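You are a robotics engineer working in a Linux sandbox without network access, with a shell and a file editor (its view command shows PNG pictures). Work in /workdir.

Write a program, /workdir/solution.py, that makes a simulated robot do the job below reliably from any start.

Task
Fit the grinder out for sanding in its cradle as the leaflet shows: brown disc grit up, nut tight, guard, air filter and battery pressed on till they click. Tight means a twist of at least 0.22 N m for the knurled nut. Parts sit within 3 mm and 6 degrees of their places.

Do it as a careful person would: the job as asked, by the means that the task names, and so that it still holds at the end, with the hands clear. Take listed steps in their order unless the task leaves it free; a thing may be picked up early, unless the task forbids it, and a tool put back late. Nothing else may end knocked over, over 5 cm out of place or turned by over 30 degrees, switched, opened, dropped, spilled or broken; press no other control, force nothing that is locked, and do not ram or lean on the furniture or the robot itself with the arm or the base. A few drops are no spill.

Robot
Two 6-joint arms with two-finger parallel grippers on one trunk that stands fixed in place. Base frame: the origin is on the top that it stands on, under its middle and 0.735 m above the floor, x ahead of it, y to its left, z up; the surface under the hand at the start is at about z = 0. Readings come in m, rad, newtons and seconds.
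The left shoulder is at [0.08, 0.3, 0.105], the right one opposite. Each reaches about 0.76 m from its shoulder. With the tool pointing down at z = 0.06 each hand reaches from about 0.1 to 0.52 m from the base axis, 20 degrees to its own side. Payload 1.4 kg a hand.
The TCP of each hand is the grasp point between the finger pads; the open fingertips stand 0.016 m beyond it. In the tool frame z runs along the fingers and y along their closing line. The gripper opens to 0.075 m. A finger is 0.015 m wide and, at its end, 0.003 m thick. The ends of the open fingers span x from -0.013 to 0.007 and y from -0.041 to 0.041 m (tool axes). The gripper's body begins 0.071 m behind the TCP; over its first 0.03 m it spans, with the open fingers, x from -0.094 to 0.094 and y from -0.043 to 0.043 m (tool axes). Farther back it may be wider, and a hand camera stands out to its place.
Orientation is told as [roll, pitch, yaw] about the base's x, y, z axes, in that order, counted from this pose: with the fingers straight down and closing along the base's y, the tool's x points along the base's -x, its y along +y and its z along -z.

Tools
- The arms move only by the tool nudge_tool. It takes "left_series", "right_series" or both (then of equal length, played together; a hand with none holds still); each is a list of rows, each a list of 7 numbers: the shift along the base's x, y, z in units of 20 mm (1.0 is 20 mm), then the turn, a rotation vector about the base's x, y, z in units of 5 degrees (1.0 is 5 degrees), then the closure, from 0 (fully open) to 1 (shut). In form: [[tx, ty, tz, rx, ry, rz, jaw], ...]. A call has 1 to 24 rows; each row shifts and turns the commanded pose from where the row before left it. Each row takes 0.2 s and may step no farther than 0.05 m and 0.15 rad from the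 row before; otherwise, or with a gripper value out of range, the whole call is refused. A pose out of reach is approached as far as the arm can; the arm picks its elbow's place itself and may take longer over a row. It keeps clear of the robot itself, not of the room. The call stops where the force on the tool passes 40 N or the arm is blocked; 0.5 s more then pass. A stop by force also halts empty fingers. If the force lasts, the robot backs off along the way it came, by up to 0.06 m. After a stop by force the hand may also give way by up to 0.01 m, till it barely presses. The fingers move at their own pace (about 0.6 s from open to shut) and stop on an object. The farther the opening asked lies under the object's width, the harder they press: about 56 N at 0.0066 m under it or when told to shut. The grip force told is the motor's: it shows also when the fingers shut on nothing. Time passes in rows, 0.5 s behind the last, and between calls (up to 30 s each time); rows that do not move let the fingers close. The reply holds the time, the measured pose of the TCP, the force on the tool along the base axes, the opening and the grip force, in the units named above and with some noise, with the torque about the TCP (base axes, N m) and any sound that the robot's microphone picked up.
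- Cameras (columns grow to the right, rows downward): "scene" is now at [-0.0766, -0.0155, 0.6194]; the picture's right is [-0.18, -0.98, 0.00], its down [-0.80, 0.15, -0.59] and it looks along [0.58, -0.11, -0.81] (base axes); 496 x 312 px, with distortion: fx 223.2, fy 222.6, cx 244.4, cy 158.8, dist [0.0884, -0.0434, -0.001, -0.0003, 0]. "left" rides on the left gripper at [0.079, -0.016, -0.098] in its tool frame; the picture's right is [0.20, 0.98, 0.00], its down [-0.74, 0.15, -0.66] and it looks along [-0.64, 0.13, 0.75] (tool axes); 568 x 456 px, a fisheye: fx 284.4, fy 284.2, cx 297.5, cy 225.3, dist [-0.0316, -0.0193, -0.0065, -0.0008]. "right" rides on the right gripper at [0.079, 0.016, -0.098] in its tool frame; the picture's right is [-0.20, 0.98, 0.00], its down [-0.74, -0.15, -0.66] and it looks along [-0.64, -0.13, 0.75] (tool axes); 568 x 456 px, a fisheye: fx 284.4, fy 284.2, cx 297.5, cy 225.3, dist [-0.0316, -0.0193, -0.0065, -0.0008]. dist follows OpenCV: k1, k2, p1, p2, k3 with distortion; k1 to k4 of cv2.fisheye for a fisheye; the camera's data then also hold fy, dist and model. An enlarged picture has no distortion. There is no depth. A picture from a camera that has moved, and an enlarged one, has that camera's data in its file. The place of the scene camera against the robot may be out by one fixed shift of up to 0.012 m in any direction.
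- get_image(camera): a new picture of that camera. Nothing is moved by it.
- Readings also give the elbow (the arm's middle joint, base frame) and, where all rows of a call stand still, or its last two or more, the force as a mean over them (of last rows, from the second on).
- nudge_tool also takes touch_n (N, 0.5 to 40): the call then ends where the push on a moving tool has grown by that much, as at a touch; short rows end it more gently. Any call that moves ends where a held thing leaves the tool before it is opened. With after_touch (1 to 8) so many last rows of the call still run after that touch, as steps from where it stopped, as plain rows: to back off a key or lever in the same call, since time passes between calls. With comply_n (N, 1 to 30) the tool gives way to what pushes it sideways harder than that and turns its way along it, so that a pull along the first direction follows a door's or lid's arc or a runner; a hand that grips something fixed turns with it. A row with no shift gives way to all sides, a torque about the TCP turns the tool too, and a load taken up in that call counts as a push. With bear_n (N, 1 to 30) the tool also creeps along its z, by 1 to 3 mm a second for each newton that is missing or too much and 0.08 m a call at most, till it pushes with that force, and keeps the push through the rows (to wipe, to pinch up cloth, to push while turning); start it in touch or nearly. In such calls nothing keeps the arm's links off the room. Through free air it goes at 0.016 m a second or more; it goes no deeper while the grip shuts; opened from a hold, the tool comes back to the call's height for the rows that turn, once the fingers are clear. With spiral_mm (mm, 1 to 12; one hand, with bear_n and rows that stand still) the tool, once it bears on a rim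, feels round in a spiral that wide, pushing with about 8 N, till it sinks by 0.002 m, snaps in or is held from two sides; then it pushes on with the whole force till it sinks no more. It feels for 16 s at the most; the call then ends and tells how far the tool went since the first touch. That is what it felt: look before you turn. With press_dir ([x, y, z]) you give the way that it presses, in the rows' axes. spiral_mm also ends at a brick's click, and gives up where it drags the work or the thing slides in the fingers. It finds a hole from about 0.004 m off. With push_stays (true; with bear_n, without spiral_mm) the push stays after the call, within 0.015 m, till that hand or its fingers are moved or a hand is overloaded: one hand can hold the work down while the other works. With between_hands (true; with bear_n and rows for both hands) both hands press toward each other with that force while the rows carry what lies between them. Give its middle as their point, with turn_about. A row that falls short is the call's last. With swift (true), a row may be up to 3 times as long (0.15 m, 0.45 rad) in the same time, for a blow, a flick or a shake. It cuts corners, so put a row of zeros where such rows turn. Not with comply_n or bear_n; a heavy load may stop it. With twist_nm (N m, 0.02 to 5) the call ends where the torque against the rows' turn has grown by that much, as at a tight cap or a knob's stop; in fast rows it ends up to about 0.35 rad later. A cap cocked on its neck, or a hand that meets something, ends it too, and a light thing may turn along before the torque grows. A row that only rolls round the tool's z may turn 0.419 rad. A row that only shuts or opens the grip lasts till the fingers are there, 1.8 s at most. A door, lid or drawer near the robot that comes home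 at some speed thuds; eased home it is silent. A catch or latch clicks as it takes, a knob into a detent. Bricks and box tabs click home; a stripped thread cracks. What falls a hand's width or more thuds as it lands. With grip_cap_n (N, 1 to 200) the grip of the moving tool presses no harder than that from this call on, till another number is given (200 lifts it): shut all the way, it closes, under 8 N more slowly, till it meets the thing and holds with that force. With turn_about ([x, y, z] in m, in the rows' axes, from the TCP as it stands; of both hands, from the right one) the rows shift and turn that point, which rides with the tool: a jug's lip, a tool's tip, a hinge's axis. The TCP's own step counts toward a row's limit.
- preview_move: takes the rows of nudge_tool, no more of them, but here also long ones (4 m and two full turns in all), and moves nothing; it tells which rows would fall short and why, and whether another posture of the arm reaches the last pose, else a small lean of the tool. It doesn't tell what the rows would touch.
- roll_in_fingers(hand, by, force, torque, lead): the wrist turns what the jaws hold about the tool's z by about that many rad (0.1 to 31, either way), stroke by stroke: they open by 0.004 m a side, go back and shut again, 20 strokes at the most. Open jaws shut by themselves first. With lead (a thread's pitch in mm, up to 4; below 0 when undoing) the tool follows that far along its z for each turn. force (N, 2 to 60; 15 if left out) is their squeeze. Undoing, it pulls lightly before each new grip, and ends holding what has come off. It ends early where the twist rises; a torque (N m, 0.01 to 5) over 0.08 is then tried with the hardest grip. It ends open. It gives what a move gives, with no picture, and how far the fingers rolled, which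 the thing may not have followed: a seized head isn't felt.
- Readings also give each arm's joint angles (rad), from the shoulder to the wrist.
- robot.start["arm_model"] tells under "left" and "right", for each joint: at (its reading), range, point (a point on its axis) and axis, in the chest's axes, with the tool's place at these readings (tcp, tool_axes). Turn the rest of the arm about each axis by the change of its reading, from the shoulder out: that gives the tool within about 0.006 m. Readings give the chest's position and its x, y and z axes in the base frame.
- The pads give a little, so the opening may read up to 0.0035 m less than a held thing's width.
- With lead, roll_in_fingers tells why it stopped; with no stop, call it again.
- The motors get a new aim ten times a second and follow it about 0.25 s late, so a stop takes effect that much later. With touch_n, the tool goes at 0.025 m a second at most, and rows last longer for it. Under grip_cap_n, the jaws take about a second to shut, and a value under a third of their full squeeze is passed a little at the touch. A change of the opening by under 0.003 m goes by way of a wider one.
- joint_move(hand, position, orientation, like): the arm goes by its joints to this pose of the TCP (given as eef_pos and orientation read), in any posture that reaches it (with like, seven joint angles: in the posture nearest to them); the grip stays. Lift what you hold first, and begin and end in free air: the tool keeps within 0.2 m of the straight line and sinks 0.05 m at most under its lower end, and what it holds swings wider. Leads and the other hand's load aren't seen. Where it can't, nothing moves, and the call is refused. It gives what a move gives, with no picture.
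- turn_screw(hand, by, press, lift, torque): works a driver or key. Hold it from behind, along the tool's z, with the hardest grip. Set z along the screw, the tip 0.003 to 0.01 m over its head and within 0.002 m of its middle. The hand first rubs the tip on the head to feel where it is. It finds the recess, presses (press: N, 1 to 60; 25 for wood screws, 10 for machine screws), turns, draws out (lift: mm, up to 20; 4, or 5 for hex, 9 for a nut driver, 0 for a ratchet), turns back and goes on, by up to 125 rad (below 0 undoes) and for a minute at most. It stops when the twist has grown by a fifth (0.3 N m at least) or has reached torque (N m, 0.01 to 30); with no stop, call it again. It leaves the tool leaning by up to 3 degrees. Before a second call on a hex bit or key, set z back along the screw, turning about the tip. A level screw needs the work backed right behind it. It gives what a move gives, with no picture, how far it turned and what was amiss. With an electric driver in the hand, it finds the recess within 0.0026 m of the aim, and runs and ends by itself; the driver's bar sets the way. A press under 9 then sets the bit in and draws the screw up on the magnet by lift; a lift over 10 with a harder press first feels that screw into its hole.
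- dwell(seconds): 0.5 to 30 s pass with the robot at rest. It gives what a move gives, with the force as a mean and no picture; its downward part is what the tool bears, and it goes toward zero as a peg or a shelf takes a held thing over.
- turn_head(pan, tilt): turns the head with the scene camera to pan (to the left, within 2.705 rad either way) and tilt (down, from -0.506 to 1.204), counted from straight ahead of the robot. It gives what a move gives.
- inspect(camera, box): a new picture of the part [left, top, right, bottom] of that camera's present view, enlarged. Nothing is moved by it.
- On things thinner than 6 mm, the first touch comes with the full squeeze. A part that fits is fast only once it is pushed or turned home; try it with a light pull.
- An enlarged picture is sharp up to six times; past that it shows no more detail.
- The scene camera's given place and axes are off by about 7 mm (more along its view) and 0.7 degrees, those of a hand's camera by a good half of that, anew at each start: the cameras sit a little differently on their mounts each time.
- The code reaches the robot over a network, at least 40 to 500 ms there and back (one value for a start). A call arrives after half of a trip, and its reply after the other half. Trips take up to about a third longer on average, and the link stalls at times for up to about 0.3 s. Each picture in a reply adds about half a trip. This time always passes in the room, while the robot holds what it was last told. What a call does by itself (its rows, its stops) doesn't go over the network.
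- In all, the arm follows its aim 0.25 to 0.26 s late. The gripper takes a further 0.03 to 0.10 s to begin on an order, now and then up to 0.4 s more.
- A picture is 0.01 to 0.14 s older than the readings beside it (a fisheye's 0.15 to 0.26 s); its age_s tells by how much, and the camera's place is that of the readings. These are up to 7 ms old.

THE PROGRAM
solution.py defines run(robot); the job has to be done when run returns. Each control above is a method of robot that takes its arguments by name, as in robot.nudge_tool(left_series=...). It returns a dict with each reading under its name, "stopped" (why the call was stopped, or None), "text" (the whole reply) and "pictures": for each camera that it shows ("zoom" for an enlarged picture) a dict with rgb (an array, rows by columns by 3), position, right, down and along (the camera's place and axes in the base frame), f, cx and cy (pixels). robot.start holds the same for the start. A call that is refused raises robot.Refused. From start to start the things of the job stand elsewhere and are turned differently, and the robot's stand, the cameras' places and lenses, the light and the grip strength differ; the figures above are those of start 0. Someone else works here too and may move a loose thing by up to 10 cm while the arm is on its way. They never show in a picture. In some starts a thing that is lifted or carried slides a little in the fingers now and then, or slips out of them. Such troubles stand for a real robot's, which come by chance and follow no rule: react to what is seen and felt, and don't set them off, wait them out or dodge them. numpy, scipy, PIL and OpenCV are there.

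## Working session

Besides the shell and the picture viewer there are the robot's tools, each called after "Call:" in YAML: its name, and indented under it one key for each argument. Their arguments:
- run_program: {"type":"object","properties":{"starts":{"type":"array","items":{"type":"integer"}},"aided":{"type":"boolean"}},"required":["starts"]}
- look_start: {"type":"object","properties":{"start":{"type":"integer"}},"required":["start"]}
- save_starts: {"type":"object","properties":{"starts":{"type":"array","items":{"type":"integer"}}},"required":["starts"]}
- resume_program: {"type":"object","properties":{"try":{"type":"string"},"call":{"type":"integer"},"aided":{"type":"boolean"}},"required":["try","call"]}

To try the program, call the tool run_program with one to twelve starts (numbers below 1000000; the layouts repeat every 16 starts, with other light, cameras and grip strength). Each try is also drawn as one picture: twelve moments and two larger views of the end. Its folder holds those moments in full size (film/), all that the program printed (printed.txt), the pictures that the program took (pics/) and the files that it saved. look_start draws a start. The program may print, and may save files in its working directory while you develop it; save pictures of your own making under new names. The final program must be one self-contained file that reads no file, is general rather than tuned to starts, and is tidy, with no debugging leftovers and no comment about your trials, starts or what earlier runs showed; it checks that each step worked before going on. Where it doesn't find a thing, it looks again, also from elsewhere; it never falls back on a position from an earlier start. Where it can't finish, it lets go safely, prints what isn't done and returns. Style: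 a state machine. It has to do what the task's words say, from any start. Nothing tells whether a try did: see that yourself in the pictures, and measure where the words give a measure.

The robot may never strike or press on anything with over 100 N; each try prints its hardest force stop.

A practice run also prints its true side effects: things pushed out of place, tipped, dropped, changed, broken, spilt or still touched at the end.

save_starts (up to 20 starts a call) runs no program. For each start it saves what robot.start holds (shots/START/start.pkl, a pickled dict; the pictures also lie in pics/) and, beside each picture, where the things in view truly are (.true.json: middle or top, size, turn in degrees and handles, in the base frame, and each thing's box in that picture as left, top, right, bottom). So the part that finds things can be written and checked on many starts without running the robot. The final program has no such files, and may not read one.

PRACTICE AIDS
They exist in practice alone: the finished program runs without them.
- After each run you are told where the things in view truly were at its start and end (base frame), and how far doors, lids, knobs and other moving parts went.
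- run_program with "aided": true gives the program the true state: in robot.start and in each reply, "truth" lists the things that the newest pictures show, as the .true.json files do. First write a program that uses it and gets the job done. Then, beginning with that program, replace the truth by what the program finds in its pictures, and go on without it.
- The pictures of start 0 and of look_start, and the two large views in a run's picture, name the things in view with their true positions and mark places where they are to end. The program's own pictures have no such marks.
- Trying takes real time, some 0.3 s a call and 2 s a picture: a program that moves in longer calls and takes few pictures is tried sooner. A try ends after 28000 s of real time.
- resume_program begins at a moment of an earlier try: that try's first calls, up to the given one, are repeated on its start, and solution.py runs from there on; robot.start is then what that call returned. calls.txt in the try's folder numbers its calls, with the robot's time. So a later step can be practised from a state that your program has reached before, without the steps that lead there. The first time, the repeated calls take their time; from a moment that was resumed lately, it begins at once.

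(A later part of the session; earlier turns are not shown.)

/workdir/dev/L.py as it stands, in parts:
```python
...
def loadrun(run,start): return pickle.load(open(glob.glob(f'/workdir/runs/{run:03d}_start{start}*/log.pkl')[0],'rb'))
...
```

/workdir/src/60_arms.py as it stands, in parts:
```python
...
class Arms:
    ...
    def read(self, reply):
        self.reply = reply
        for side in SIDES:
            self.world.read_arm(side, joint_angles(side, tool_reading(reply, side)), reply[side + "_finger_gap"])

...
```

```bash
cd /workdir; cat src/30_vision.py src/40_world.py src/50_planner.py
```

```text
# ---------------------------------------------------------------------------------------------------------------------
# Pictures, and fitting shapes to them
# ---------------------------------------------------------------------------------------------------------------------

# Middle and spread of each colour against the table's, in log(red / green), log(blue / green) and log(brightness).
COLOURS = {
    "dark": ((-0.14, 0.4, -0.95), (0.16, 0.3, 0.4)),
    "purple": ((-0.01, 0.73, -0.45), (0.12, 0.15, 0.45)),
    "grey": ((-0.08, 0.23, -0.1), (0.13, 0.11, 0.45)),
    "gold": ((0.17, -0.85, -0.5), (0.14, 0.33, 0.5)),
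    "orange": ((0.43, -0.38, -0.17), (0.12, 0.22, 0.45)),
    "red": ((1.0, 0.34, -0.1), (0.28, 0.18, 0.45)),
    "brown": ((0.2, 0.08, -0.09), (0.07, 0.09, 0.35)),
    "blue": ((-0.45, 0.61, 0.1), (0.14, 0.17, 0.45)),
    "white": ((-0.17, 0.28, 0.5), (0.09, 0.11, 0.28)),
}


def camera_pose(data):
    axes = Rotation.from_matrix(np.array([data["right"], data["down"], data["along"]]).T)
    return pose(data["position"], axes.as_matrix())


class Picture:
    """A camera's picture and its lens. Points are given in the camera's frame."""

    def __init__(self, camera, data):
        self.camera, self.rgb, self.model, self.dist = camera, data["rgb"], data.get("model"), data.get("dist")
        self.focal, self.centre = np.array([data["f"], data.get("fy", data["f"])]), np.array([data["cx"], data["cy"]])
        self.size = np.array(self.rgb.shape[1::-1])
        self.log = np.log(cv2.GaussianBlur(self.rgb.astype(np.float32), (0, 0), 0.8) + 25)
        self.covered = np.ones(self.rgb.shape[:2], bool)
        self.table_tint = self._directed = None

    @classmethod
    def joined(cls, tiles):
        """One picture out of enlarged ones from the same camera pose."""
        focal = np.mean([tile.focal[0] for tile in tiles])
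        low = np.min([-tile.centre / tile.focal for tile in tiles], 0) * focal
        high = np.max([(tile.size - tile.centre) / tile.focal for tile in tiles], 0) * focal
        size = tuple((high - low).astype(int))
        rgb, covered = np.zeros((*size[::-1], 3), np.uint8), np.zeros(size[::-1], bool)
        for tile in tiles:
            scale = focal / tile.focal
            warp = np.c_[np.diag(scale), -low - scale * tile.centre]
            inside = cv2.warpAffine(np.full(tile.rgb.shape[:2], 255, np.uint8), warp, size) == 255
            rgb[inside] = cv2.warpAffine(tile.rgb, warp, size, flags=cv2.INTER_CUBIC)[inside]
            covered |= inside
        whole = cls(tiles[0].camera, {"rgb": rgb, "f": focal, "cx": -low[0], "cy": -low[1]})
        whole.covered = cv2.erode(covered.astype(np.uint8), np.ones((7, 7))) > 0
        return whole

    def project(self, X):
        side, k = X[..., :2], self.dist
        if self.model == "fisheye":
            angle = np.minimum(np.arctan2(norm(side, axis=-1), X[..., 2]), 1.3)[..., None]
            side = unit(side) * angle * np.polyval([*k[3::-1], 1], angle ** 2)
        else:
            side = side / np.maximum(X[..., 2:], MM)
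        if self.model == "radial":
            r2 = np.minimum((side ** 2).sum(-1, keepdims=True), 2.2)
            skew = np.array([k[3], k[2]])
            side = side * (np.polyval([k[4], k[1], k[0], 1], r2) + 2 * (side @ skew)[..., None]) + skew * r2
        return side * self.focal + self.centre

    def value_at(self, layer, u):
        u = np.clip(u + 0.5, 0, self.size - 1).astype(int)
        return layer[..., u[..., 1], u[..., 0]]

    def shows(self, X):
        u = self.project(X)
        return ((u > 3) & (u < self.size - 4)).all(-1) & (unit(X)[..., 2] > 0.47) & self.value_at(self.covered, u)

    def edges_of(self, shape, T, hidden):
        """The visible edge samples of a shape at pose T: pixels, pixel normals, and the pixels' rates by its twist."""
        eye = inverse(T)[:3, 3]
        X, normal, facing, outline = shape.contour(eye)
        k = np.flatnonzero(facing & self.shows(carry(T, X)))
        k = k[~shape.hides(eye, X[k] + 0.0004 * normal[k] * outline[k, None])]
        k = k[~hidden(carry(T, X[k]))]
        u = self.project(carry(T, X[k]))
        rate = np.stack([(self.project(carry(T, X[k] + 1e-5 * axis)) - u) / 1e-5 for axis in np.eye(3)], 2)
        along = unit(np.einsum("nij,nj->ni", rate, shape.direction[k]))
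        return u, along[:, ::-1] * (-1, 1), np.concatenate([rate, np.cross(X[k, None], rate)], 2)

    def edge_layers(self, blur):
        """For eight directions, how much more edge there is near each pixel than in its surroundings."""
        if self._directed is None:
            gx, gy = cv2.Sobel(self.log, cv2.CV_32F, 1, 0) / 4, cv2.Sobel(self.log, cv2.CV_32F, 0, 1) / 4
            xx, xy, yy = (5 * (a * b).mean(2) - 4 * a.mean(2) * b.mean(2) for a, b in ((gx, gx), (gx, gy), (gy, gy)))
            strength, angle = (xx + yy) / (xx + yy + 0.01), 0.5 * np.arctan2(2 * xy, xx - yy)
            self._directed = {0: [strength * np.cos(angle - k * np.pi / 8) ** 12 for k in range(8)]}
        if blur not in self._directed:
            layers = (np.sqrt(cv2.GaussianBlur(a, (0, 0), blur) * blur / 2 + 0.01) for a in self._directed[0])
            self._directed[blur] = np.array([a - 0.8 * cv2.blur(a, (int(6 * blur + 9),) * 2) for a in layers])
        return self._directed[blur]

    def edge_match(self, U, normals, blur):
        """How well each of the sets of edge pixels U lies on edges of the right direction."""
        direction = np.round(np.arctan2(normals[:, 1], normals[:, 0]) / np.pi * 8).astype(int) % 8
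        U = np.clip(U + 0.5, 0, self.size - 1).astype(int)
        return self.edge_layers(blur)[direction, U[..., 1], U[..., 0]].mean(-1)

    def edges_across(self, u, normals, reach):
        """The offsets and weights of the four strongest edges along each normal."""
        steps, along = np.arange(-reach - 2, reach + 3)[:, None], normals[:, None, ::-1] * (-1, 1)
        grids = [(u[:, None] + steps * normals[:, None] + k * along).astype(np.float32) for k in range(-2, 3)]
        profile = np.mean([cv2.remap(self.log, grid, None, cv2.INTER_LINEAR, borderMode=cv2.BORDER_REPLICATE)
                           for grid in grids], 0)
        slope = profile[:, 2:] - profile[:, :-2]
        strength = np.sqrt((slope ** 2).mean(2) + 4 * slope.var(2))
        before, here, after = strength[:, :-2], strength[:, 1:-1], strength[:, 2:]
        peaks = np.where((here >= before) & (here > after), here, 0)
        best = np.arange(len(u))[:, None], np.argsort(-peaks, 1)[:, :4]
        fine = 0.5 * (before - after)[best] / np.minimum((before - 2 * here + after)[best], -1e-9)
        peaks = peaks[best]
        weights = peaks ** 2 / (peaks ** 2 + 0.06 ** 2) * np.sqrt(peaks / (peaks[:, :1] + 1e-9))
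        return best[1] - reach + np.clip(fine, -1, 1), weights

    def tints(self):
        log = np.log(cv2.GaussianBlur(self.rgb.astype(np.float32), (0, 0), 1.0) + 8)
        return np.dstack([log[..., 0] - log[..., 1], log[..., 2] - log[..., 1], log.mean(2)])

    def colour_layers(self, table):
        """For each colour, how well each pixel has it; the points given lie on the bare table."""
        tints = self.tints()
        tints -= np.median(self.value_at(np.moveaxis(tints, 2, 0), self.project(table)), 1)
        return {name: np.exp(-0.125 * (((tints - np.float32(middle)) / np.float32(spread)) ** 2).sum(2) ** 2)
                for name, (middle, spread) in COLOURS.items()}


def pixel_spread(rates, covariance):
    return np.sqrt(np.einsum("nai,ij,naj->n", rates, covariance, rates).mean() / 2)


def rough_fit(picture, u, normals, rates, covariance):
    """Cross-entropy search for the twist that lays the edges best on the picture."""
    random = np.random.default_rng(0)
    some = random.permutation(len(u))[:300]
    u, normals, rates = u[some], normals[some], rates[some]
    prior, mean = np.linalg.inv(covariance), np.zeros(6)
    for count in (2000, 600, 600, 600, 600):
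        blur = min((1.5, 2.5, 4.0, 7.0), key=lambda b: abs(b - pixel_spread(rates, covariance) / 4))
        twists = np.vstack([mean, random.multivariate_normal(mean, covariance, count, method="eigh")])
        scores = picture.edge_match(u + np.einsum("nai,ki->kna", rates, twists), normals, blur)
        best = twists[np.argsort(0.002 * (twists @ prior * twists).sum(1) - scores)[:30]]
        mean, covariance = best[:8].mean(0), np.cov(best.T) + 0.15 * covariance
    return best[0]


@dataclass
class Fit:
    """What a picture tells about a twist, in information form; quality is the share of the edges that were found."""
    quality: float = 0.0
    count: int = 0
    information: np.ndarray = None
    pull: np.ndarray = None


def fit_edges(picture, shape, T, covariance, hidden):
    """Fits the shape, expected at pose T in the camera's frame with this covariance of its twist."""
    twist, prior, fit = np.zeros(6), np.linalg.inv(covariance), Fit()
    u, normals, rates = picture.edges_of(shape, T, hidden)
    if len(u) < 15:
        return fit
    if pixel_spread(rates, covariance) > 2.0:
        twist = rough_fit(picture, u, normals, rates, covariance)
    for widening in (4.0, 2.0, 1.0):
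        u, normals, rates = picture.edges_of(shape, T @ from_twist(twist), hidden)
        if len(u) < 15:
            return Fit()
        per_mm = norm(rates[:, :, :3], axis=(1, 2)) * MM / np.sqrt(2)
        blur, error = np.maximum(0.7, 0.17 * per_mm), np.hypot(0.35, 0.22 * per_mm)
        offsets, weights = picture.edges_across(u, normals, int(2 * widening * np.median(blur)) + 2)
        J = np.einsum("na,nai->ni", normals, rates)
        offsets = offsets + (J @ twist)[:, None]
        for narrowing in (1.4, 1.2, 1.0, 1.0):
            likely = weights * np.exp(-0.5 * ((offsets - (J @ twist)[:, None]).T / (blur * widening * narrowing)).T ** 2)
            found = likely.sum(1) / (likely.sum(1) + 0.15)
            target = (likely * offsets).sum(1) / (likely.sum(1) + 1e-12)
            # Neighbouring samples share their errors, so a whole fit counts only as a few independent ones.
            weight = found / error ** 2 * min(0.3, (40 if widening > 1 else 16) / (found.sum() + 1e-9))
            fit = Fit(found.mean(), len(u), J.T @ (J * weight[:, None]), J.T @ (weight * target))
            twist = np.linalg.solve(prior + fit.information, fit.pull)
    return fit


# ---------------------------------------------------------------------------------------------------------------------
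# What is known about the room: a Kalman filter over the things' poses and the errors of the arms and cameras
# ---------------------------------------------------------------------------------------------------------------------

JOINT_OFFSET = np.array([12, 12, 12, 25, 30, 40]) * 1e-3
JOINT_SLACK = np.array([3.0, 2.0, 2.0, 3.5, 3.5, 3.5]) * 1e-3
FAIR_FIT, GOOD_FIT = 0.42, 0.55


def spread(shifts, turns):
    """The covariance of a twist, from its deviations in mm and in degrees."""
    return np.diag(np.r_[np.broadcast_to(shifts, 3) * MM, np.broadcast_to(turns, 3) * DEG] ** 2)


class World:
    """Each unknown is a pose against its parent, or a set of six joint errors. The hands are frames too."""

    def __init__(self):
        self.value, self.parent, self.slot, self.shapes = {}, {}, {}, {}
        self.covariance = np.zeros((0, 0))
        self.joints, self.gap = {}, {}
        for side in SIDES:
            self.put(side + " offset", np.zeros(6), np.diag(JOINT_OFFSET ** 2))
            self.put(side + " slack", np.zeros(6), np.diag(JOINT_SLACK ** 2))

    def put(self, name, value, covariance, parent=None):
        if name not in self.slot:
            self.slot[name] = slice(len(self.covariance), len(self.covariance) + 6)
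            self.covariance = np.pad(self.covariance, (0, 6))
        k = self.slot[name]
        self.value[name], self.parent[name] = value, parent
        self.covariance[k, :] = self.covariance[:, k] = 0
        self.covariance[k, k] = covariance

    def add(self, name, shape, T, covariance, parent=None):
        self.put(name, T, covariance, parent)
        self.shapes[name] = shape

    def forget(self, name):
        self.shapes.pop(name, None)

    def loosen(self, name, covariance):
        self.covariance[self.slot[name], self.slot[name]] += covariance

    def read_arm(self, side, joints, gap):
        """Takes new readings; the slack in the joints is drawn anew the farther they have gone."""
        moved = np.abs(joints - self.joints.get(side, joints))
        keep, k = np.exp(-moved.sum() / 1.5 - np.minimum(moved, 0.01) * 20), self.slot[side + " slack"]
        self.value[side + " slack"] = self.value[side + " slack"] * keep
        self.covariance[k, :] *= keep[:, None]
        self.covariance[:, k] *= keep
        self.covariance[k, k] += np.diag((1 - keep ** 2) * JOINT_SLACK ** 2)
        self.joints[side], self.gap[side] = joints, gap

    def joint_error(self, side):
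        return self.value[side + " offset"] + self.value[side + " slack"]

    def true_joints(self, side):
        return self.joints[side] + self.joint_error(side)

    def frame(self, name):
        """A frame's pose, and the rates of its twist about the base frame's origin by all unknowns."""
        J = np.zeros((6, len(self.covariance)))
        if name is None:
            return np.eye(4), J
        if name in SIDES:
            q = self.true_joints(name)
            J[:, self.slot[name + " offset"]] = J[:, self.slot[name + " slack"]] = joint_twists(name, q)
            return tool_pose(name, q), J
        T, J = self.frame(self.parent[name])
        T = T @ self.value[name]
        J[:, self.slot[name]] = adjoint(T)
        return T, J

    def pose(self, name):
        return self.frame(name)[0]

    def relative(self, name, base):
        """The pose of one frame in another, and the rates of its own twist."""
        (T, J), (B, K) = self.frame(name), self.frame(base)
        return inverse(B) @ T, adjoint(inverse(T)) @ (J - K)

    def attach(self, name, parent):
        """From now on the thing moves with this parent."""
        T, H = self.relative(name, parent)
        change = np.eye(len(self.covariance))
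        change[self.slot[name]] = H
        self.value[name], self.parent[name], self.covariance = T, parent, change @ self.covariance @ change.T

    def update(self, H, information, pull):
        gain = self.covariance @ H.T @ np.linalg.inv(np.eye(6) + information @ H @ self.covariance @ H.T)
        step = gain @ pull
        self.covariance -= gain @ information @ H @ self.covariance
        self.covariance = (self.covariance + self.covariance.T) / 2
        for name, k in self.slot.items():
            value = self.value[name]
            self.value[name] = value + step[k] if value.ndim == 1 else value @ from_twist(step[k])

    def shape(self, name):
        return hand_shape(round(self.gap[name] / MM * 5) / 5) if name in SIDES else self.shapes[name]

    def arm_balls(self, side):
        frames = link_frames(side, self.true_joints(side))
        return np.vstack([np.c_[carry(frames[link], balls[:, :3]), balls[:, 3]] for link, balls in LINK_BALLS.items()])

    def hider(self, view, but=(), own=None):
        """A test for points in the frame of a camera at pose view: which are hidden by the things or the robot."""
        frames = [(self.shape(name), inverse(self.pose(name)) @ view)
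                  for name in (*SIDES, *self.shapes) if name not in but]
        balls = [self.arm_balls(side) for side in SIDES if side != own]
        for side in SIDES.keys() - {own}:
            camera = hand_balls(side, 0)[-8:]
            balls.append(np.c_[carry(self.pose(side), camera[:, :3]), camera[:, 3]])
        balls = np.vstack(balls)
        centres, radii = carry(inverse(view), balls[:, :3]), balls[:, 3]

        def hidden(X):
            along = unit(X) @ centres.T
            crossed = ((centres ** 2).sum(1) - along ** 2 < radii ** 2) & (along > 0) & (along < norm(X, axis=1)[:, None])
            result = crossed.any(1)
            for shape, T in frames:
                result[~result] = shape.hides(T[:3, 3], carry(T, X[~result]))
            return result

        return hidden

    def eye(self, camera):
        return self.pose(camera + " camera")

    def fit(self, picture, name):
        T, H = self.relative(name, picture.camera + " camera")
        hidden = self.hider(self.eye(picture.camera), (name,), picture.camera)
        return fit_edges(picture, self.shape(name), T, H @ self.covariance @ H.T + spread(0.05, 0.02), hidden), H

    def observe(self, picture, name, needed=FAIR_FIT):
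        """Fits one thing, or a hand's fingers, to the picture and learns from that if the fit is good enough."""
        fit, H = self.fit(picture, name)
        if fit.quality >= needed:
            self.update(H, fit.information, fit.pull)
        return fit


# ---------------------------------------------------------------------------------------------------------------------
# Clearance and routes. Joint angles here are the true ones.
# ---------------------------------------------------------------------------------------------------------------------

PARK = np.array([-0.5, -0.1, 1.1, 1.2, np.pi / 2, 0.0])
JOINT_REACH = np.array([0.5, 0.5, 0.45, 0.25, 0.2, 0.12])
ROUTE_CLEARANCE = 0.025
LEAST_ROOM = 0.07


def bounds_shape():
    """The far end and the sides of the bench, which the arms keep out of."""
    s = Shape()
    s.block((615, -900, 0), (900, 900, 200))
    s.block((730, -900, 0), (900, 900, 900))
    for side in (-1, 1):
        s.block((-300, side * 790, 0), (900, side * 900, 900))
    return s.finish()


FIXTURES = [(pillar_shape(62, 700), np.eye(4)), (bounds_shape(), np.eye(4)),
            *((arm_foot_shape(), shift(*base_of(side)[:2])) for side in SIDES)]


def other(side):
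    return "left" if side == "right" else "right"


def dense(points, step=0.008):
    """The joint path through these points, cut so fine that no part of the arm goes much more than a step."""
    path = [points[0]]
        count = max(1, int(np.ceil(norm((b - a) * JOINT_REACH) / step)))
        path += list(np.linspace(a, b, count + 1)[1:])


def ball_gaps(centres, radii, balls):
    return (norm(centres[:, :, None] - balls[..., None, :, :3], axis=-1) - radii[:, None] - balls[..., None, :, 3]).min((1, 2))


class Planner:
    def __init__(self, world):
        self.world = world

    def obstacles(self, but=()):
        """The things that do not ride in a hand."""
        world = self.world
        return FIXTURES + [(shape, world.pose(name)) for name, shape in world.shapes.items()
                           if name not in but and world.parent[name] not in SIDES]

    def load(self, side):
        """The points of what this hand holds, in the tool frame."""
        held = [carry(self.world.value[name], shape.skin) for name, shape in self.world.shapes.items()
                if self.world.parent[name] == side]
        return np.vstack(held) if held else None

    @staticmethod
    def distance(X, radii, obstacles, table=True):
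        distance = X[..., 2] + (0 if table else 1)
        for shape, T in obstacles:
            near = norm(X - carry(T, shape.middle[None]), axis=-1) < shape.reach + radii + ROUTE_CLEARANCE
            matters = np.broadcast_to(radii + ROUTE_CLEARANCE, near.shape)[near]
            distance[near] = np.minimum(distance[near], shape.distance(carry(inverse(T), X[near]), matters))
        return (distance - radii).min(-1)

    def clearance(self, side, Q, gap, obstacles, load=None):
        """For each set of joint angles, the arm's least distance from everything; -1 where it is out of reach."""
        result = np.full(len(Q), -1.0)
        reached = np.flatnonzero(joint_room(Q) > LEAST_ROOM)
        hand = hand_balls(side, round(gap / MM))
        far_hand = np.r_[carry(self.world.pose(other(side)), np.array([[0, 0, -0.07]]))[0], 0.12]
        far_arm = np.vstack([self.world.arm_balls(other(side)), far_hand])
        for part in np.split(reached, range(300, len(reached), 300)) if len(reached) else ():
            frames = link_frames(side, Q[part])
            groups = {link: carry(frames[link], balls[:, :3]) for link, balls in {**LINK_BALLS, 6: hand}.items()}
            X = np.concatenate([groups[link] for link in (2, 3, 4, 6)], 1)
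            radii = np.concatenate([LINK_BALLS[2], LINK_BALLS[3], LINK_BALLS[4], hand])[:, 3]
            least = np.minimum(self.distance(X, radii, obstacles), ball_gaps(X[:, ::3], radii[::3], far_arm))
            own = np.concatenate([np.insert(groups[link], 3, LINK_BALLS[link][:, 3], 2) for link in (1, 2)], 1)
            least = np.minimum(least, ball_gaps(groups[6][:, ::-12], hand[::-12, 3], own) + 0.012)
            if load is not None:
                least = np.minimum(least, self.distance(carry(frames[6], load), np.zeros(len(load)), obstacles))
            result[part] = np.minimum(least, ROUTE_CLEARANCE)
        return result

    def route(self, side, goal, gap):
        """The points of a clear joint path to the goal, or None."""
        start, obstacles, load = self.world.true_joints(side), self.obstacles(), self.load(side)
        start = np.clip(start, JOINT_LOW + LEAST_ROOM + 0.01, JOINT_HIGH - LEAST_ROOM - 0.01)
        ends = np.array([start, goal])
        at_ends = self.clearance(side, ends, gap, obstacles, load)

        def is_clear(points):
            path = dense(points, 0.012)
            from_ends = norm((path[:, None] - ends) * JOINT_REACH, axis=2)
            needed = np.minimum((at_ends + 0.15 * from_ends).min(1), ROUTE_CLEARANCE - 0.002) - 0.0015
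            return all((self.clearance(side, path[k::4], gap, obstacles, load) >= needed[k::4]).all() for k in (2, 0, 1, 3))

        def raised(q, by):
            return np.clip(joint_angles(side, shift(z=by) @ tool_pose(side, q)), JOINT_LOW + 0.1, JOINT_HIGH - 0.1)

        def length(points):
            return norm(np.diff(points, axis=0) * JOINT_REACH, axis=1).sum()

        lifts = (0.0, 0.03, 0.06, 0.1, 0.15, 0.2)
        ways = [[start, raised(start, a), raised(goal, b), goal] for a, b in product(lifts, lifts)]
        ways += [[start, raised(start, a), np.r_[start[0], PARK[1:]], np.r_[goal[0], PARK[1:]], raised(goal, b), goal]
                 for a, b in product(lifts[:4], lifts[:4])]
        random = np.random.default_rng(0)
        ways += [[start, raised(start, 0.03), (start + goal + PARK) / 3 + random.normal(0, 0.4, 6), raised(goal, 0.03), goal]
                 for _ in range(60)]
        ways = sorted((np.array(way) for way in ways if np.isfinite(way).all()), key=length)
        return next((way for way in ways if is_clear(way)), None)
```

```bash
cd /workdir; cat src/60_arms.py src/70_eyes.py dev/L.py /tmp/h.py dev/lib0.py dev/lib1.py dev/e5.py
```

```text
# ---------------------------------------------------------------------------------------------------------------------
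# Moving the arms
# ---------------------------------------------------------------------------------------------------------------------

FRICTION = np.array([10, 17, 17, 19, 15, 15]) * 1e-3
LEAST_MOTION = np.array([8, 10, 12, 16, 16, 20]) * 1e-3
BRISK, STEADY, SLOW = 0.035, 0.012, 0.004


class Setback(Exception):
    """A step did not go as planned."""


class Arms:
    """Each joint trails its aim by its friction, against its way of going, and by a sag that is measured on the go."""

    def __init__(self, robot, world):
        self.robot, self.world = robot, world
        self.read(robot.start)
        self.aim = {side: tool_reading(robot.start, side) for side in SIDES}
        self.opening = dict(world.gap)
        self.going = {side: np.zeros(6) for side in SIDES}
        self.sag = {side: np.zeros(6) for side in SIDES}
        self.clicks = 0

    def read(self, reply):
        self.reply = reply
        for side in SIDES:
            self.world.read_arm(side, joint_angles(side, tool_reading(reply, side)), reply[side + "_finger_gap"])

    def row(self, side, aim, opening):
        turned = Rotation.from_matrix(aim[:3, :3] @ self.aim[side][:3, :3].T).as_rotvec()
        moved, self.aim[side] = aim[:3, 3] - self.aim[side][:3, 3], aim
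        self.opening[side] = opening
        return [*map(float, moved / 0.02), *map(float, turned / (5 * DEG)), float(np.clip(1 - opening / FULL_GAP, 0, 1))]

    def play(self, side, aims, openings=None, **options):
        """Sends the aims as rows; tells why the call was stopped, if it was."""
        openings = np.broadcast_to(self.opening[side] if openings is None else openings, len(aims))
        for first in range(0, len(aims), 24):
            rows = [self.row(side, *pair) for pair in list(zip(aims, openings))[first:first + 24]]
            self.read(self.robot.nudge_tool(**{side + "_series": rows}, **options))
            self.clicks += "click" in self.reply["text"]
            if self.reply["stopped"]:
                self.aim[side] = tool_pose(side, self.world.joints[side] + self.sag[side])
                self.going[side] = np.zeros(6)
                return self.reply["stopped"]
        return None

    def aims_for(self, side, points, pace):
        """Aims that lead the arm along a true joint path, easing in and out."""
        path = dense(np.asarray(points), 0.002) - self.world.joint_error(side)
        tools = tool_pose(side, path)
        turned = Rotation.from_matrix(tools[1:, :3, :3] @ np.swapaxes(tools[:-1, :3, :3], 1, 2)).magnitude()
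        rows = np.maximum(norm(np.diff(path, axis=0) * JOINT_REACH, axis=1) / pace, turned / min(0.1, 7 * pace))
        rows = np.r_[0, np.cumsum(np.maximum(rows, norm(np.diff(tools[:, :3, 3], axis=0), axis=1) / pace))]
        count = int(np.ceil(rows[-1])) + 2
        speeds = np.minimum(1, np.minimum((np.arange(count) + 1) / 2, (count - np.arange(count)) / 3))
        marks = np.cumsum(speeds) / speeds.sum() * rows[-1]
        aims, turning_point = [], path[0]
        for q in np.array([np.interp(marks, rows, joint) for joint in path.T]).T:
            moves = np.abs(q - turning_point) > 0.0015
            self.going[side] = np.where(moves, np.sign(q - turning_point), self.going[side])
            turning_point = np.where(moves, q, turning_point)
            aim = tool_pose(side, np.clip(q + self.sag[side] + FRICTION * self.going[side], JOINT_LOW, JOINT_HIGH))
            last = aims[-1] if aims else self.aim[side]
            step = to_twist(inverse(last) @ aim)
            parts = int(max(norm(step[:3]) / 0.047, norm(step[3:]) / 0.143)) + 1
            aims += [between(last, aim, (k + 1) / parts) for k in range(parts)]
        return aims

    def follow(self, side, points, pace=BRISK, opening=None, free=True, **options):
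        """Follows a true joint path from where the arm is. After a free move the sag is measured anew."""
        if not np.isfinite(points).all():
            raise Setback("a pose is out of reach")
        before = self.world.joints[side]
        aims = self.aims_for(side, [self.world.true_joints(side), *points], pace)
        stopped = self.play(side, aims, opening, **options)
        if free and not stopped:
            sag = joint_angles(side, self.aim[side]) - self.world.joints[side] - FRICTION * self.going[side]
            went = np.abs(np.diff([before, *(np.array(points) - self.world.joint_error(side))], axis=0)).max(0)
            self.sag[side] = np.where((went > 0.6 * LEAST_MOTION) & np.isfinite(sag), sag, self.sag[side])
        return stopped

    def straight(self, side, start, goal):
        """The true joint path along the straight way between two tool poses."""
        step = to_twist(inverse(start) @ goal)
        count = int(max(norm(step[:3]) / 0.01, norm(step[3:]) / 0.05)) + 1
        return joint_angles(side, np.array([between(start, goal, (k + 1) / count) for k in range(count)]))

    def glide(self, side, goal, pace=STEADY, **options):
        return self.follow(side, self.straight(side, self.world.pose(side), goal), pace, **options)

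    def run_up(self, side, goal, way):
        """The joint angles from which every joint has a definite way to go as the tool comes along this vector."""
        end = joint_angles(side, goal)
        motion = end - joint_angles(side, shift(*-way) @ goal)
        direction = np.where(np.abs(motion) > 0.002, np.sign(motion), np.where(self.going[side] < 0, -1, 1))
        return end - direction * np.maximum(np.abs(motion), LEAST_MOTION)

    def settle(self, side, goal, way=-0.008 * EZ):
        """Comes to a pose exactly. Friction bars small corrections, so it backs off and comes in again."""
        start, end = self.run_up(side, goal, way), joint_angles(side, goal)
        before = self.world.true_joints(side)
        aims = self.aims_for(side, [before, start], STEADY) + self.aims_for(side, [start, end], SLOW)
        stopped = self.play(side, aims)
        if not stopped:
            self.sag[side] = joint_angles(side, self.aim[side]) - self.world.joints[side] - FRICTION * self.going[side]
        return stopped

    def jaws(self, side, opening, **options):
        return self.play(side, [self.aim[side]], opening, **options)


# ---------------------------------------------------------------------------------------------------------------------
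# Looking
# ---------------------------------------------------------------------------------------------------------------------

CELL = 0.006
TABLE = np.stack(np.meshgrid(np.arange(0.0, 0.66, CELL), np.arange(-0.72, 0.66, CELL), [0.0], indexing="ij"), -1)[:, :, 0]
STAND_TOP = 0.06
LYING = spread((4, 4, 0.15), (0.15, 0.15, 5))
TILE = np.array([180, 113])


@dataclass
class Kind:
    shape: Shape
    level: float = 0.0
    symmetry: int = 1

    @property
    def yaws(self):
        return np.arange(0, 360 / self.symmetry, 8) * DEG if self.symmetry else np.zeros(1)


# In the order in which they are sought: what is found masks the places that it hides. Symmetry 0 means round.
KINDS = {
    "grinder": Kind(grinder_shape()),
    "pad": Kind(pad_shape(), STAND_TOP, 0),
    "blue disc": Kind(disc_shape("blue"), STAND_TOP, 0),
    "disc": Kind(disc_shape("brown"), STAND_TOP, 0),
    "battery": Kind(battery_shape()),
    "guard": Kind(guard_shape()),
    "filter": Kind(filter_shape(), symmetry=2),
    "nut": Kind(nut_shape(), symmetry=0),
    "flange": Kind(flange_shape(), symmetry=0),
}


class Eyes:
    def __init__(self, robot, world):
        self.robot, self.world = robot, world
        self.lens = {}
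        self.unseen = np.ones(TABLE.shape[:2], bool)

    def mount_hand_camera(self, side, reply):
        """Takes the camera's given place on the hand and corrects it by a picture of the fingers."""
        data = self.robot.get_image(camera=side)["pictures"][side]
        self.lens[side] = Picture(side, data)
        mount = inverse(tool_reading(reply, side)) @ camera_pose(data)
        self.world.put(side + " camera", mount, spread((2.5, 2.5, 6), 0.3), side)
        self.world.observe(self.lens[side], side)

    def mount_scene_camera(self):
        self.robot.turn_head(pan=0.0, tilt=0.95)
        data = self.robot.get_image(camera="scene")["pictures"]["scene"]
        self.lens["scene"] = Picture("scene", data)
        self.world.put("scene camera", camera_pose(data), spread((6, 6, 12), 0.6))

    def whole(self, camera):
        return Picture(camera, self.robot.get_image(camera=camera)["pictures"][camera])

    def enlarged(self, camera, box):
        return Picture(camera, self.robot.inspect(camera=camera, box=[int(v) for v in box])["pictures"]["zoom"])

    def close_up(self, camera, points):
        """An enlarged picture of these points of the room, or None if the camera does not have them in view."""
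        lens, X = self.lens[camera], carry(inverse(self.world.eye(camera)), points)
        u = lens.project(X[lens.shows(X)])
        if len(u) < 0.3 * len(X):
            return None
        middle, half = (u.min(0) + u.max(0)) / 2, np.ptp(u, axis=0) / 2
        if camera == "scene":
            half = max(*((half + 5) / lens.size), 1 / 12) * lens.size
            return self.enlarged(camera, np.r_[np.maximum(middle - half, 0), np.minimum(middle + half, lens.size)])
        half = max(half.max() + 14, 48)
        corners = np.clip(middle + half * np.array(lattice((-1, 1), (-1, 1))), 0, lens.size)
        if norm(corners - lens.centre, axis=1).max() > 0.97 * lens.focal[0]:
            return self.whole(camera)
        return self.enlarged(camera, np.r_[corners[0], corners[-1]])

    def points_of(self, name):
        return carry(self.world.pose(name), self.world.shapes[name].skin)

    def share_in_view(self, camera, points, but=()):
        view = self.world.eye(camera)
        X = carry(inverse(view), points)
        return np.mean(self.lens[camera].shows(X) & ~self.world.hider(view, but, camera)(X))

    def in_view(self, picture, points):
        view = self.world.eye(picture.camera)
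        X = carry(inverse(view), points.reshape(-1, 3))
        shown = picture.shows(X)
        shown[shown] = ~self.world.hider(view, own=picture.camera)(X[shown])
        if picture.camera in SIDES:
            shown &= X[:, 1] < 0.25 * X[:, 2]
        return X.reshape(points.shape), shown.reshape(points.shape[:-1])

    def scene_survey(self):
        """A sharp picture of those parts of the table that are unseen so far and now in the scene camera's view."""
        lens = self.lens["scene"]
        X, shown = self.in_view(lens, TABLE[self.unseen & (TABLE[..., 0] < 0.57) & (np.abs(TABLE[..., 1] + 0.05) < 0.6)])
        if shown.sum() < 60:
            return None
        u = lens.project(X[shown])
        low, high = np.maximum(u.min(0) - (15, 35), 0), np.minimum(u.max(0) + 15, lens.size)
        counts = np.maximum(1, np.ceil((high - low - 8) / (TILE - 8))).astype(int)
        corners = [np.minimum(corner, lens.size - TILE)
                   for corner in product(*(np.linspace(a, b, n) for a, b, n in zip(low, high - TILE, counts)))]
        wanted = [corner for corner in corners if ((u > corner) & (u < corner + TILE + 15)).all(1).sum() > 10]
        return Picture.joined([self.enlarged("scene", np.r_[corner, corner + TILE]) for corner in wanted or corners])

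    def search(self, picture, names):
        """Looks for these things all over the picture and adds those that it finds to the world."""
        X, shown = self.in_view(picture, TABLE[::3, ::3])
        if not shown.any():
            return
        colours = picture.colour_layers(X[shown])
        if "leaflet" not in self.world.shapes and picture.camera == "scene":
            self.find_leaflet(picture, colours["white"])
        for name in names:
            self.find(picture, colours, name)
        X, shown = self.in_view(picture, TABLE + 0.006 * EZ)
        sharp = norm(X, axis=-1) < 0.0018 * picture.focal[0]
        self.unseen &= cv2.erode((shown & sharp).astype(np.uint8), np.ones((3, 3))) == 0

    def find_leaflet(self, picture, white):
        """Its foot is the near edge of the largest white patch on the table."""
        X, shown = self.in_view(picture, TABLE)
        mask = ((picture.value_at(white, picture.project(X)) > 0.5) & shown).astype(np.uint8)
        count, labels, sizes, _ = cv2.connectedComponentsWithStats(cv2.morphologyEx(mask, cv2.MORPH_CLOSE, np.ones((3, 5))))
        if count < 2 or sizes[1:, cv2.CC_STAT_AREA].max() < 150:
            return
        patch = labels == 1 + sizes[1:, cv2.CC_STAT_AREA].argmax()
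        columns = np.flatnonzero(patch.any(0))
        edge = TABLE[patch.argmax(0)[columns], columns]
        yaw = min(np.arange(-20, 21) * DEG, key=lambda a: np.percentile(
            np.abs((depth := edge @ turn(2, a)[:3, 0]) - np.percentile(depth, 30)), 50))
        depth, across = (edge @ turn(2, yaw)[:3, :2]).T
        front = np.percentile(depth, 30)
        across = across[depth < front + 0.07]
        foot = turn(2, yaw) @ shift(front - CELL, (across.min() + across.max()) / 2)
        self.world.add("leaflet", leaflet_shape(np.ptp(across) / MM + 10), foot, spread(0.1, 0.1))

    def spots(self, picture, colours, kind):
        """The likeliest places for the middle of a thing's first colour patch."""
        colour, points = kind.shape.patches[0]
        X, shown = self.in_view(picture, TABLE + (kind.level + points[:, 2].mean()) * EZ)
        size = points[:, :2].std(0).mean() / CELL
        share = cv2.GaussianBlur(picture.value_at(colours[colour], picture.project(X)) * shown, (0, 0), 0.7 * size)
        peaks = np.argwhere((share == cv2.dilate(share, np.ones((9, 9)))) & (share > 0.2))
        return [TABLE[i, j] for i, j in sorted(peaks, key=lambda peak: -share[tuple(peak)])[:4]]

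    def best_lay(self, picture, colours, kind, spot):
        """The pose near a spot that best explains colours and edges, and its share of the right colours."""
        view = self.world.eye(picture.camera)
        hidden, points = self.world.hider(view, own=picture.camera), kind.shape.patches[0][1]
        span = 0.012 + 0.6 * points[:, :2].std(0).max()
        steps = np.array(lattice(*[np.linspace(-span, span, 19)] * 2))
        best = (-1.0, None, 0.0)
        for yaw in kind.yaws:
            T = shift(*spot[:2], kind.level) @ turn(2, yaw) @ shift(*-points[:, :2].mean(0))
            u, normals, rates = picture.edges_of(kind.shape, inverse(view) @ T, hidden)
            if len(u) < 30:
                continue
            some = slice(None, None, len(u) // 120 + 1)
            blur = 2.5 if span / 9 * norm(rates[:, :, :2], axis=1).mean() < 5 else 4.0
            edges = picture.edge_match(u[some] + np.einsum("nai,ki->kna", rates[some, :, :2], steps), normals[some], blur)
            shares = []
            for colour, patch in kind.shape.patches:
                patch = patch[~hidden(carry(inverse(view) @ T, patch))]
                X = carry(inverse(view) @ T, patch + np.c_[steps, 0 * steps[:, 0]][:, None])
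                shares.append(picture.value_at(colours[colour], picture.project(X)).sum(1) / max(1, len(patch)))
            scores = edges + 0.3 * shares[0] + 0.1 * np.sum(shares[1:], 0)
            k = scores.argmax()
            best = max(best, (scores[k], T @ shift(*steps[k]), shares[0][k]), key=lambda entry: entry[0])
        return best[1:]

    def find(self, picture, colours, name):
        world, kind, trials = self.world, KINDS[name], []
        world.forget(name)
        for spot in self.spots(picture, colours, kind):
            T, share = self.best_lay(picture, colours, kind, spot)
            if share > 0.45:
                self.put_seen(picture.camera, name, T)
                fit = world.fit(picture, name)[0]
                whole = picture.edges_of(kind.shape, world.relative(name, picture.camera + " camera")[0],
                                         lambda X: np.zeros(len(X), bool))[0]
                world.forget(name)
                if fit.quality > GOOD_FIT and fit.count > 0.45 * len(whole):
                    trials.append((fit.quality + 0.3 * share, T))
        if not trials:
            return
        self.put_seen(picture.camera, name, max(trials, key=lambda trial: trial[0])[1])
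        world.observe(picture, name)
        if name == "grinder":
            world.loosen(name, spread((0, 0, 0.2), (0.7, 0.2, 0)))
            world.add("cradle", cradle_shape(), np.eye(4), spread((6, 1.5, 0.3), (0.5, 0.3, 0.6)), name)
            world.observe(picture, "cradle")
            world.attach("cradle", None)
        elif kind.level:
            world.add(name + " stand", stand_shape(), shift(z=-kind.level), spread((1, 1, 0.1), 0.1), name)
            world.attach(name + " stand", None)

    def put_seen(self, camera, name, T):
        """Adds a thing that lies flat where the camera shows it; its place shares the camera's error."""
        world = self.world
        world.add(name, KINDS[name].shape, inverse(world.eye(camera)) @ T, spread((4, 4, 20), (3, 3, 5)), camera + " camera")
        world.attach(name, None)
        flat = np.diag(np.r_[0, 0, 1 / (0.2 * MM), 1 / (0.15 * DEG), 1 / (0.15 * DEG), 0] ** 2)
        world.loosen(name, spread((8, 8, 0), 0))
        world.update(world.relative(name, None)[1], flat, np.zeros(6))


import glob,pickle,time,json,os,sys
for _f in sorted(glob.glob('/workdir/src/*.py')): exec(compile(open(_f).read(),_f,'exec'))
np.set_printoptions(precision=4,suppress=True,linewidth=190)
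def loadrun(run,start): return pickle.load(open(glob.glob(f'/workdir/runs/{run:03d}_start{start}*/log.pkl')[0],'rb'))
def sheet(ims,cols,out='/tmp/a.png',scale=1):
    h=max(i.shape[0] for i in ims);w=max(i.shape[1] for i in ims);r=(len(ims)+cols-1)//cols
    M=np.zeros((h*r,w*cols,3),np.uint8)
    for k,i in enumerate(ims): M[k//cols*h:k//cols*h+i.shape[0],k%cols*w:k%cols*w+i.shape[1]]=i
    if scale!=1: M=cv2.resize(M,None,fx=scale,fy=scale,interpolation=cv2.INTER_AREA)
    cv2.imwrite(out,M[...,::-1])
exec(open('/workdir/dev/L.py').read())
TN={'guard':'black guard','flange':'steel flange','nut':'knurled nut','pad':'red backing pad','disc':'brown sanding disc','blue disc':'blue sanding disc','filter':'orange air filter','battery':'battery pack'}
for s in range(16,32):
    L=loadrun(7 if s<24 else 8,s); tr={}
    for n,k,d in L:
        for t in d.get('truth') or []: tr[t['name']]=t
    W=World(); last=[d for n,k,d in L if 'left_eef_pos' in d][-1]
    for h in SIDES: W.read_arm(h,joint_angles(h,tool_reading(last,h)),last[h+'_finger_gap'])
    Z=[d['pictures']['zoom'] for n,k,d in L if n=='inspect']; pic=Picture.joined([Picture('scene',z) for z in Z])
    W.put('scene camera',camera_pose(Z[0]),spread((6,6,12),0.6))
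    E=Eyes(None,W); t0=time.time(); E.search(pic,KINDS); out=[]
    for k,n in TN.items():
        if k not in W.shapes: out.append(k+':MISSING'); continue
        t=tr[n]; T=shift(*t['centre'][:2],t['foot_top_z'][0])@turn(2,t['yaw']*DEG)@shift({'guard':-.0095,'battery':-.002}.get(k,0))
        e=(W.pose(k)[:3,3]-T[:3,3])*1000; sy=KINDS[k].symmetry
        out.append(f'{k[:4]} {e[0]:.0f},{e[1]:.0f}'+(f',{wrap((yaw_of(W.pose(k))-yaw_of(T))*sy)/sy/DEG:.0f}d' if sy else ''))
    l=W.pose('leaflet'); t=tr.get('leaflet')
    print(s,round(time.time()-t0,1),(W.pose('grinder')[:2,3]*1000).round(),round(yaw_of(W.pose('grinder'))/DEG,1),'|'.join(out),'leaf',(l[:2,3]*1000).round(),round(yaw_of(l)/DEG),round(W.shapes['leaflet'].high[1]*2000),t and (round(t['centre'][0]*1000-96),t['centre'][1],t['yaw']+90))
import numpy as np, pickle, time, cv2
from scipy.spatial.transform import Rotation as Rot
R0=np.diag([-1.,1,-1])
def rv(v): return Rot.from_rotvec(v).as_matrix()
def rlog(R): return Rot.from_matrix(R).as_rotvec()
def rpy2R(o): return Rot.from_euler('xyz',o).as_matrix()@R0
def R2rpy(R): return Rot.from_matrix(R@R0).as_euler('xyz')
def Rz(a): return rv([0,0,a])
class Dev:
    def __init__(s,robot):
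        s.r=robot; s.last=robot.start; s.log=[]; s.jaw={'left':0.,'right':0.}
        s.log.append(('start',{},s.strip(robot.start)))
    def strip(s,r):
        d={k:v for k,v in r.items() if k not in('pictures','text')}
        d['pictures']={c:dict(p) for c,p in r.get('pictures',{}).items()}
        d['text']=r.get('text')
        return d
    def call(s,name,**kw):
        t=time.time()
        r=getattr(s.r,name)(**kw)
        if 'left_eef_pos' in r: s.last=r
        d=s.strip(r); d['real']=time.time()-t
        s.log.append((name,kw,d))
        return r
    def pose(s,h): return np.array(s.last[h+'_eef_pos']),rpy2R(s.last[h+'_orientation'])
    def go(s,h,p,R,jaw=None,step=0.03,astep=0.12,**kw):
        p0,Ra=s.pose(h)
        if jaw is not None: s.jaw[h]=jaw
        d=np.array(p)-p0; w=rlog(R@Ra.T)
        n=int(max(1,np.ceil(np.linalg.norm(d)/step),np.ceil(np.linalg.norm(w)/astep)))
        rows=[[*(d/n/0.02),*(np.degrees(w/n)/5),s.jaw[h]]]*n
        rows=[[float(x) for x in r] for r in rows]
        while rows:
            r=s.call('nudge_tool',**{h+'_series':rows[:24]},**kw); rows=rows[24:]
        return r
    def save(s,name='log.pkl'):
        pickle.dump(s.log,open(name,'wb'))
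CAM={'left':(np.array([0.079,-0.016,-0.098])),'right':np.array([0.079,0.016,-0.098])}
def project(pic,X):
    X=np.atleast_2d(X)-pic['position']; x=X@pic['right']; y=X@pic['down']; z=X@pic['along']
    f=pic['f']; fy=pic.get('fy',f); m=pic.get('model')
    if m=='fisheye':
        r=np.hypot(x,y)+1e-12; t=np.arctan2(r,z); k=pic['dist']; d=t*(1+k[0]*t**2+k[1]*t**4+k[2]*t**6+k[3]*t**8); a,b=x/r*d,y/r*d
    elif m=='radial':
        a,b=x/z,y/z; k=pic['dist']; r2=a*a+b*b; g=1+k[0]*r2+k[1]*r2*r2+k[4]*r2**3
        a,b=a*g+2*k[2]*a*b+k[3]*(r2+2*a*a),b*g+k[2]*(r2+2*b*b)+2*k[3]*a*b
    else: a,b=x/z,y/z
    return np.stack([f*a+pic['cx'],fy*b+pic['cy']],1)
class Dev2(Dev):
    def __init__(s,robot):
        super().__init__(robot)
        s.cmd={h:s.pose(h) for h in SIDE}
        s.fish={h:robot.start['pictures'][h] for h in SIDE} if 'left' in robot.start.get('pictures',{}) else {}
    def rows(s,h,poses):
        rows=[]; p0,Ra=s.cmd[h]
        for p,R in poses:
            rows.append([float(x) for x in [*((p-p0)/0.02),*(np.degrees(rlog(R@Ra.T))/5),s.jaw[h]]]); p0,Ra=p,R
        s.cmd[h]=(p0,Ra); return rows
    def play(s,h,poses,**kw):
        rows=s.rows(h,poses)
        while rows:
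            r=s.call('nudge_tool',**{h+'_series':rows[:24]},**kw); rows=rows[24:]
            if r['stopped']: print('STOP',r['stopped']); s.cmd[h]=s.pose(h); break
        for k in r:
            if 'reach' in k: print(k,r[k])
        return r
    def goq(s,h,q,**kw):
        q0=ik(h,*s.cmd[h]); d=q-q0
        n=int(max(1,np.ceil((np.abs(d)@[0.55,0.55,0.5,0.25,0.2,0.05])/0.05),np.ceil(np.abs(d).sum()/0.2),np.ceil(np.abs(d).max()/0.1)))
        while True:
            P=[fk(h,q0+d*k/n) for k in range(n+1)]
            if all(np.linalg.norm(a[0]-b[0])<0.045 and np.linalg.norm(rlog(a[1]@b[1].T))<0.14 for a,b in zip(P,P[1:])): break
            n+=1
        return s.play(h,P[1:],**kw)
    def line(s,h,p,R=None,step=0.03,**kw):
        p0,Ra=s.cmd[h]; R=Ra if R is None else R
        d=np.array(p)-p0; w=rlog(R@Ra.T)
        n=int(max(1,np.ceil(np.linalg.norm(d)/step),np.ceil(np.linalg.norm(w)/0.12)))
        return s.play(h,[(p0+d*k/n,rv(w*k/n)@Ra) for k in range(1,n+1)],**kw)
    def image(s,c):
        p=s.call('get_image',camera=c)['pictures'][c]; s.fish[c]=p; return p
    def zoom(s,c,X,rad):
        pic=s.fish[c]; u=project(pic,X)[0]; r=rad/np.linalg.norm(np.array(X)-pic['position'])*pic['f']
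        H,W=pic['rgb'].shape[:2]; ry_=r*(1 if c!='scene' else H/W)
        box=[int(max(0,u[0]-r)),int(max(0,u[1]-ry_)),int(min(W,u[0]+r)),int(min(H,u[1]+ry_))]
        return s.call('inspect',camera=c,box=box)['pictures']['zoom']
    def things(s): return {t['name']:t for t in s.r.start['truth']}
def run(robot):
    D=Dev2(robot)
    try:
        home=np.array([-0.5,-0.1,1.1,1.2,np.pi/2,0.])
        for h in SIDE:
            q=ik(h,*D.cmd[h]); up=home.copy(); up[0]=q[0]; D.goq(h,up); D.goq(h,home)
        D.call('turn_head',pan=0,tilt=0.95); D.image('scene')
        for v in (72,180):
            for u in (0,158,316):
                D.call('inspect',camera='scene',box=[u,v,u+180,v+113])
    finally:
        D.save()
```

View /workdir/start0/pics/000_scene.png

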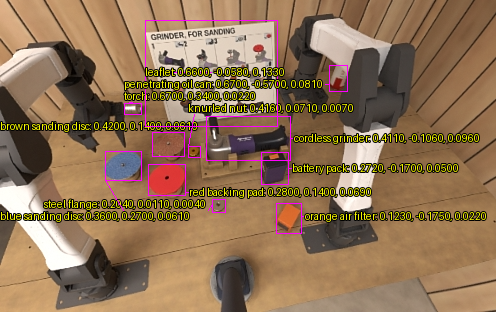

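```bash
cd /workdir; ls runs/002_start0/pics runs/004_start2/pics runs/006_start28/pics | grep -v json | head -120; cat > /tmp/a.py <<'E'
exec(open('/workdir/dev/L.py').read())
for s in range(16):
    tr={}
    L=loadrun(7 if s<8 else 8,s+16)
    for n,k,d in L:
        for t in d.get('truth') or []: tr[t['name']]=t
    o=[]
    for n in ['cordless grinder','black guard','steel flange','knurled nut','orange air filter','battery pack']:
        t=tr.get(n); o.append(f"{n.split()[-1][:4]} {t['centre'][0]:.3f},{t['centre'][1]:.3f},{t['yaw']:.0f}" if t else n+' ?')
    print(s,' | '.join(o))
print(tr['black guard'])
E
python3 /tmp/a.py; cat runs/008_start30/printed.txt | tail; ls runs/008_start30
```

```text
runs/002_start0/pics:
000_left.png
000_right.png
000_scene.png
001_zoom.png
002_zoom.png
003_zoom.png
004_zoom.png
005_zoom.png
006_zoom.png
007_zoom.png
008_zoom.png

runs/004_start2/pics:
000_left.png
000_right.png
000_scene.png
007_scene.png
008_zoom.png
009_zoom.png
010_zoom.png
011_zoom.png
012_zoom.png
013_zoom.png
014_zoom.png
015_zoom.png
019_left.png
020_zoom.png
024_left.png
025_zoom.png
030_left.png
031_zoom.png
036_left.png
037_zoom.png
041_left.png
042_zoom.png
045_left.png
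047_zoom.png
057_right.png
058_zoom.png
062_right.png
063_zoom.png
066_right.png
068_zoom.png
071_right.png
072_zoom.png
076_right.png
077_zoom.png
081_right.png
082_zoom.png
086_right.png
087_zoom.png
090_right.png
091_zoom.png
096_right.png
097_zoom.png
102_right.png
103_zoom.png
107_right.png
108_zoom.png
112_right.png
113_zoom.png

runs/006_start28/pics:
000_left.png
000_right.png
000_scene.png
007_scene.png
008_zoom.png
009_zoom.png
010_zoom.png
011_zoom.png
012_zoom.png
013_zoom.png
014_zoom.png
020_right.png
024_right.png
025_zoom.png
026_zoom.png
027_zoom.png
028_zoom.png
032_right.png
038_right.png
039_zoom.png
043_right.png
044_zoom.png
051_right.png
052_zoom.png
055_right.png
056_zoom.png
060_right.png
061_zoom.png
067_right.png
068_zoom.png
072_right.png
073_zoom.png
080_right.png
081_zoom.png
082_zoom.png
088_right.png
089_zoom.png
101_left.png
102_zoom.png
107_left.png
108_zoom.png
109_zoom.png
0 grin 0.411,-0.106,-90 | guar 0.282,-0.467,73 | flan 0.204,0.011,80 | nut 0.416,0.071,-121 | filt 0.123,-0.175,45 | pack 0.272,-0.170,-176
1 grin 0.411,-0.006,-90 | guar 0.193,-0.317,-173 | flan 0.276,0.173,78 | nut 0.316,-0.274,83 | filt 0.197,-0.071,14 | pack 0.512,-0.333,126
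2 grin 0.411,-0.006,-90 | guar 0.259,-0.251,-76 | flan 0.266,-0.083,-161 | nut 0.465,0.019,35 | filt 0.257,0.081,110 | pack 0.512,-0.233,68
3 grin 0.411,-0.006,-90 | guar 0.168,-0.156,80 | flan 0.451,0.125,-169 | nut 0.463,0.047,98 | filt 0.128,0.039,142 | pack 0.427,-0.332,-32
4 grin 0.411,-0.006,-90 | guar 0.118,-0.108,0 | flan 0.266,0.071,-172 | nut 0.312,-0.285,119 | filt 0.536,-0.317,-178 | pack 0.418,-0.188,-3
5 grin 0.411,-0.006,-90 | guar 0.418,-0.328,77 | flan 0.274,0.010,-48 | nut 0.196,-0.077,147 | filt 0.220,0.150,92 | pack 0.409,-0.198,64
6 grin 0.411,-0.006,-90 | guar 0.346,-0.379,-16 | flan 0.082,0.124,-48 | nut 0.271,-0.128,-115 | filt 0.212,0.032,-35 | pack 0.472,-0.260,-13
7 grin 0.411,-0.006,-90 | guar 0.256,-0.306,89 | flan 0.346,0.186,-5 | nut 0.492,-0.063,174 | filt 0.261,-0.116,-46 | pack 0.393,-0.411,170
8 grin 0.411,-0.006,-90 | guar 0.256,-0.237,-147 | flan 0.245,0.145,-68 | nut 0.486,0.088,169 | filt 0.385,-0.252,146 | pack 0.515,-0.236,176
9 grin 0.411,-0.006,-90 | guar 0.198,-0.321,-17 | flan 0.440,0.080,91 | nut 0.433,-0.199,-1 | filt 0.325,-0.329,101 | pack 0.259,-0.050,61
10 grin 0.411,0.094,-90 | guar 0.084,-0.142,-138 | flan 0.160,0.165,-163 | nut 0.453,0.198,120 | filt 0.262,-0.087,-127 | pack 0.430,-0.123,140
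11 grin 0.411,0.044,-90 | guar 0.213,-0.313,72 | flan 0.296,-0.198,159 | nut 0.210,0.049,-42 | filt 0.217,-0.164,-76 | pack 0.476,-0.143,-49
12 grin 0.411,-0.006,-90 | guar 0.280,-0.272,137 | flan 0.097,0.070,-26 | nut 0.272,-0.019,124 | filt 0.417,-0.274,-17 | pack 0.503,-0.194,-141
13 grin 0.411,-0.006,-90 | guar 0.134,-0.172,-97 | flan 0.173,0.080,-133 | nut 0.356,-0.300,121 | filt 0.457,-0.182,104 | pack 0.234,-0.042,46
14 grin 0.410,-0.213,-90 | guar 0.120,-0.499,-108 | flan 0.327,0.106,154 | nut 0.308,-0.490,-45 | filt 0.172,-0.166,-70 | pack 0.491,-0.495,96
15 grin 0.410,-0.211,-90 | guar 0.154,-0.553,-124 | flan 0.202,-0.085,-5 | nut 0.315,-0.440,158 | filt 0.173,-0.379,148 | pack 0.434,-0.576,-59
{'name': 'black guard', 'centre': [0.154, -0.553, 0.027], 'size': [0.095, 0.118, 0.054], 'yaw': -124.0, 'tilt': 0, 'foot_top_z': [0.0, 0.054]}
calls.txt
film
film.png
log.pkl
pics
printed.txt
solution.py
```

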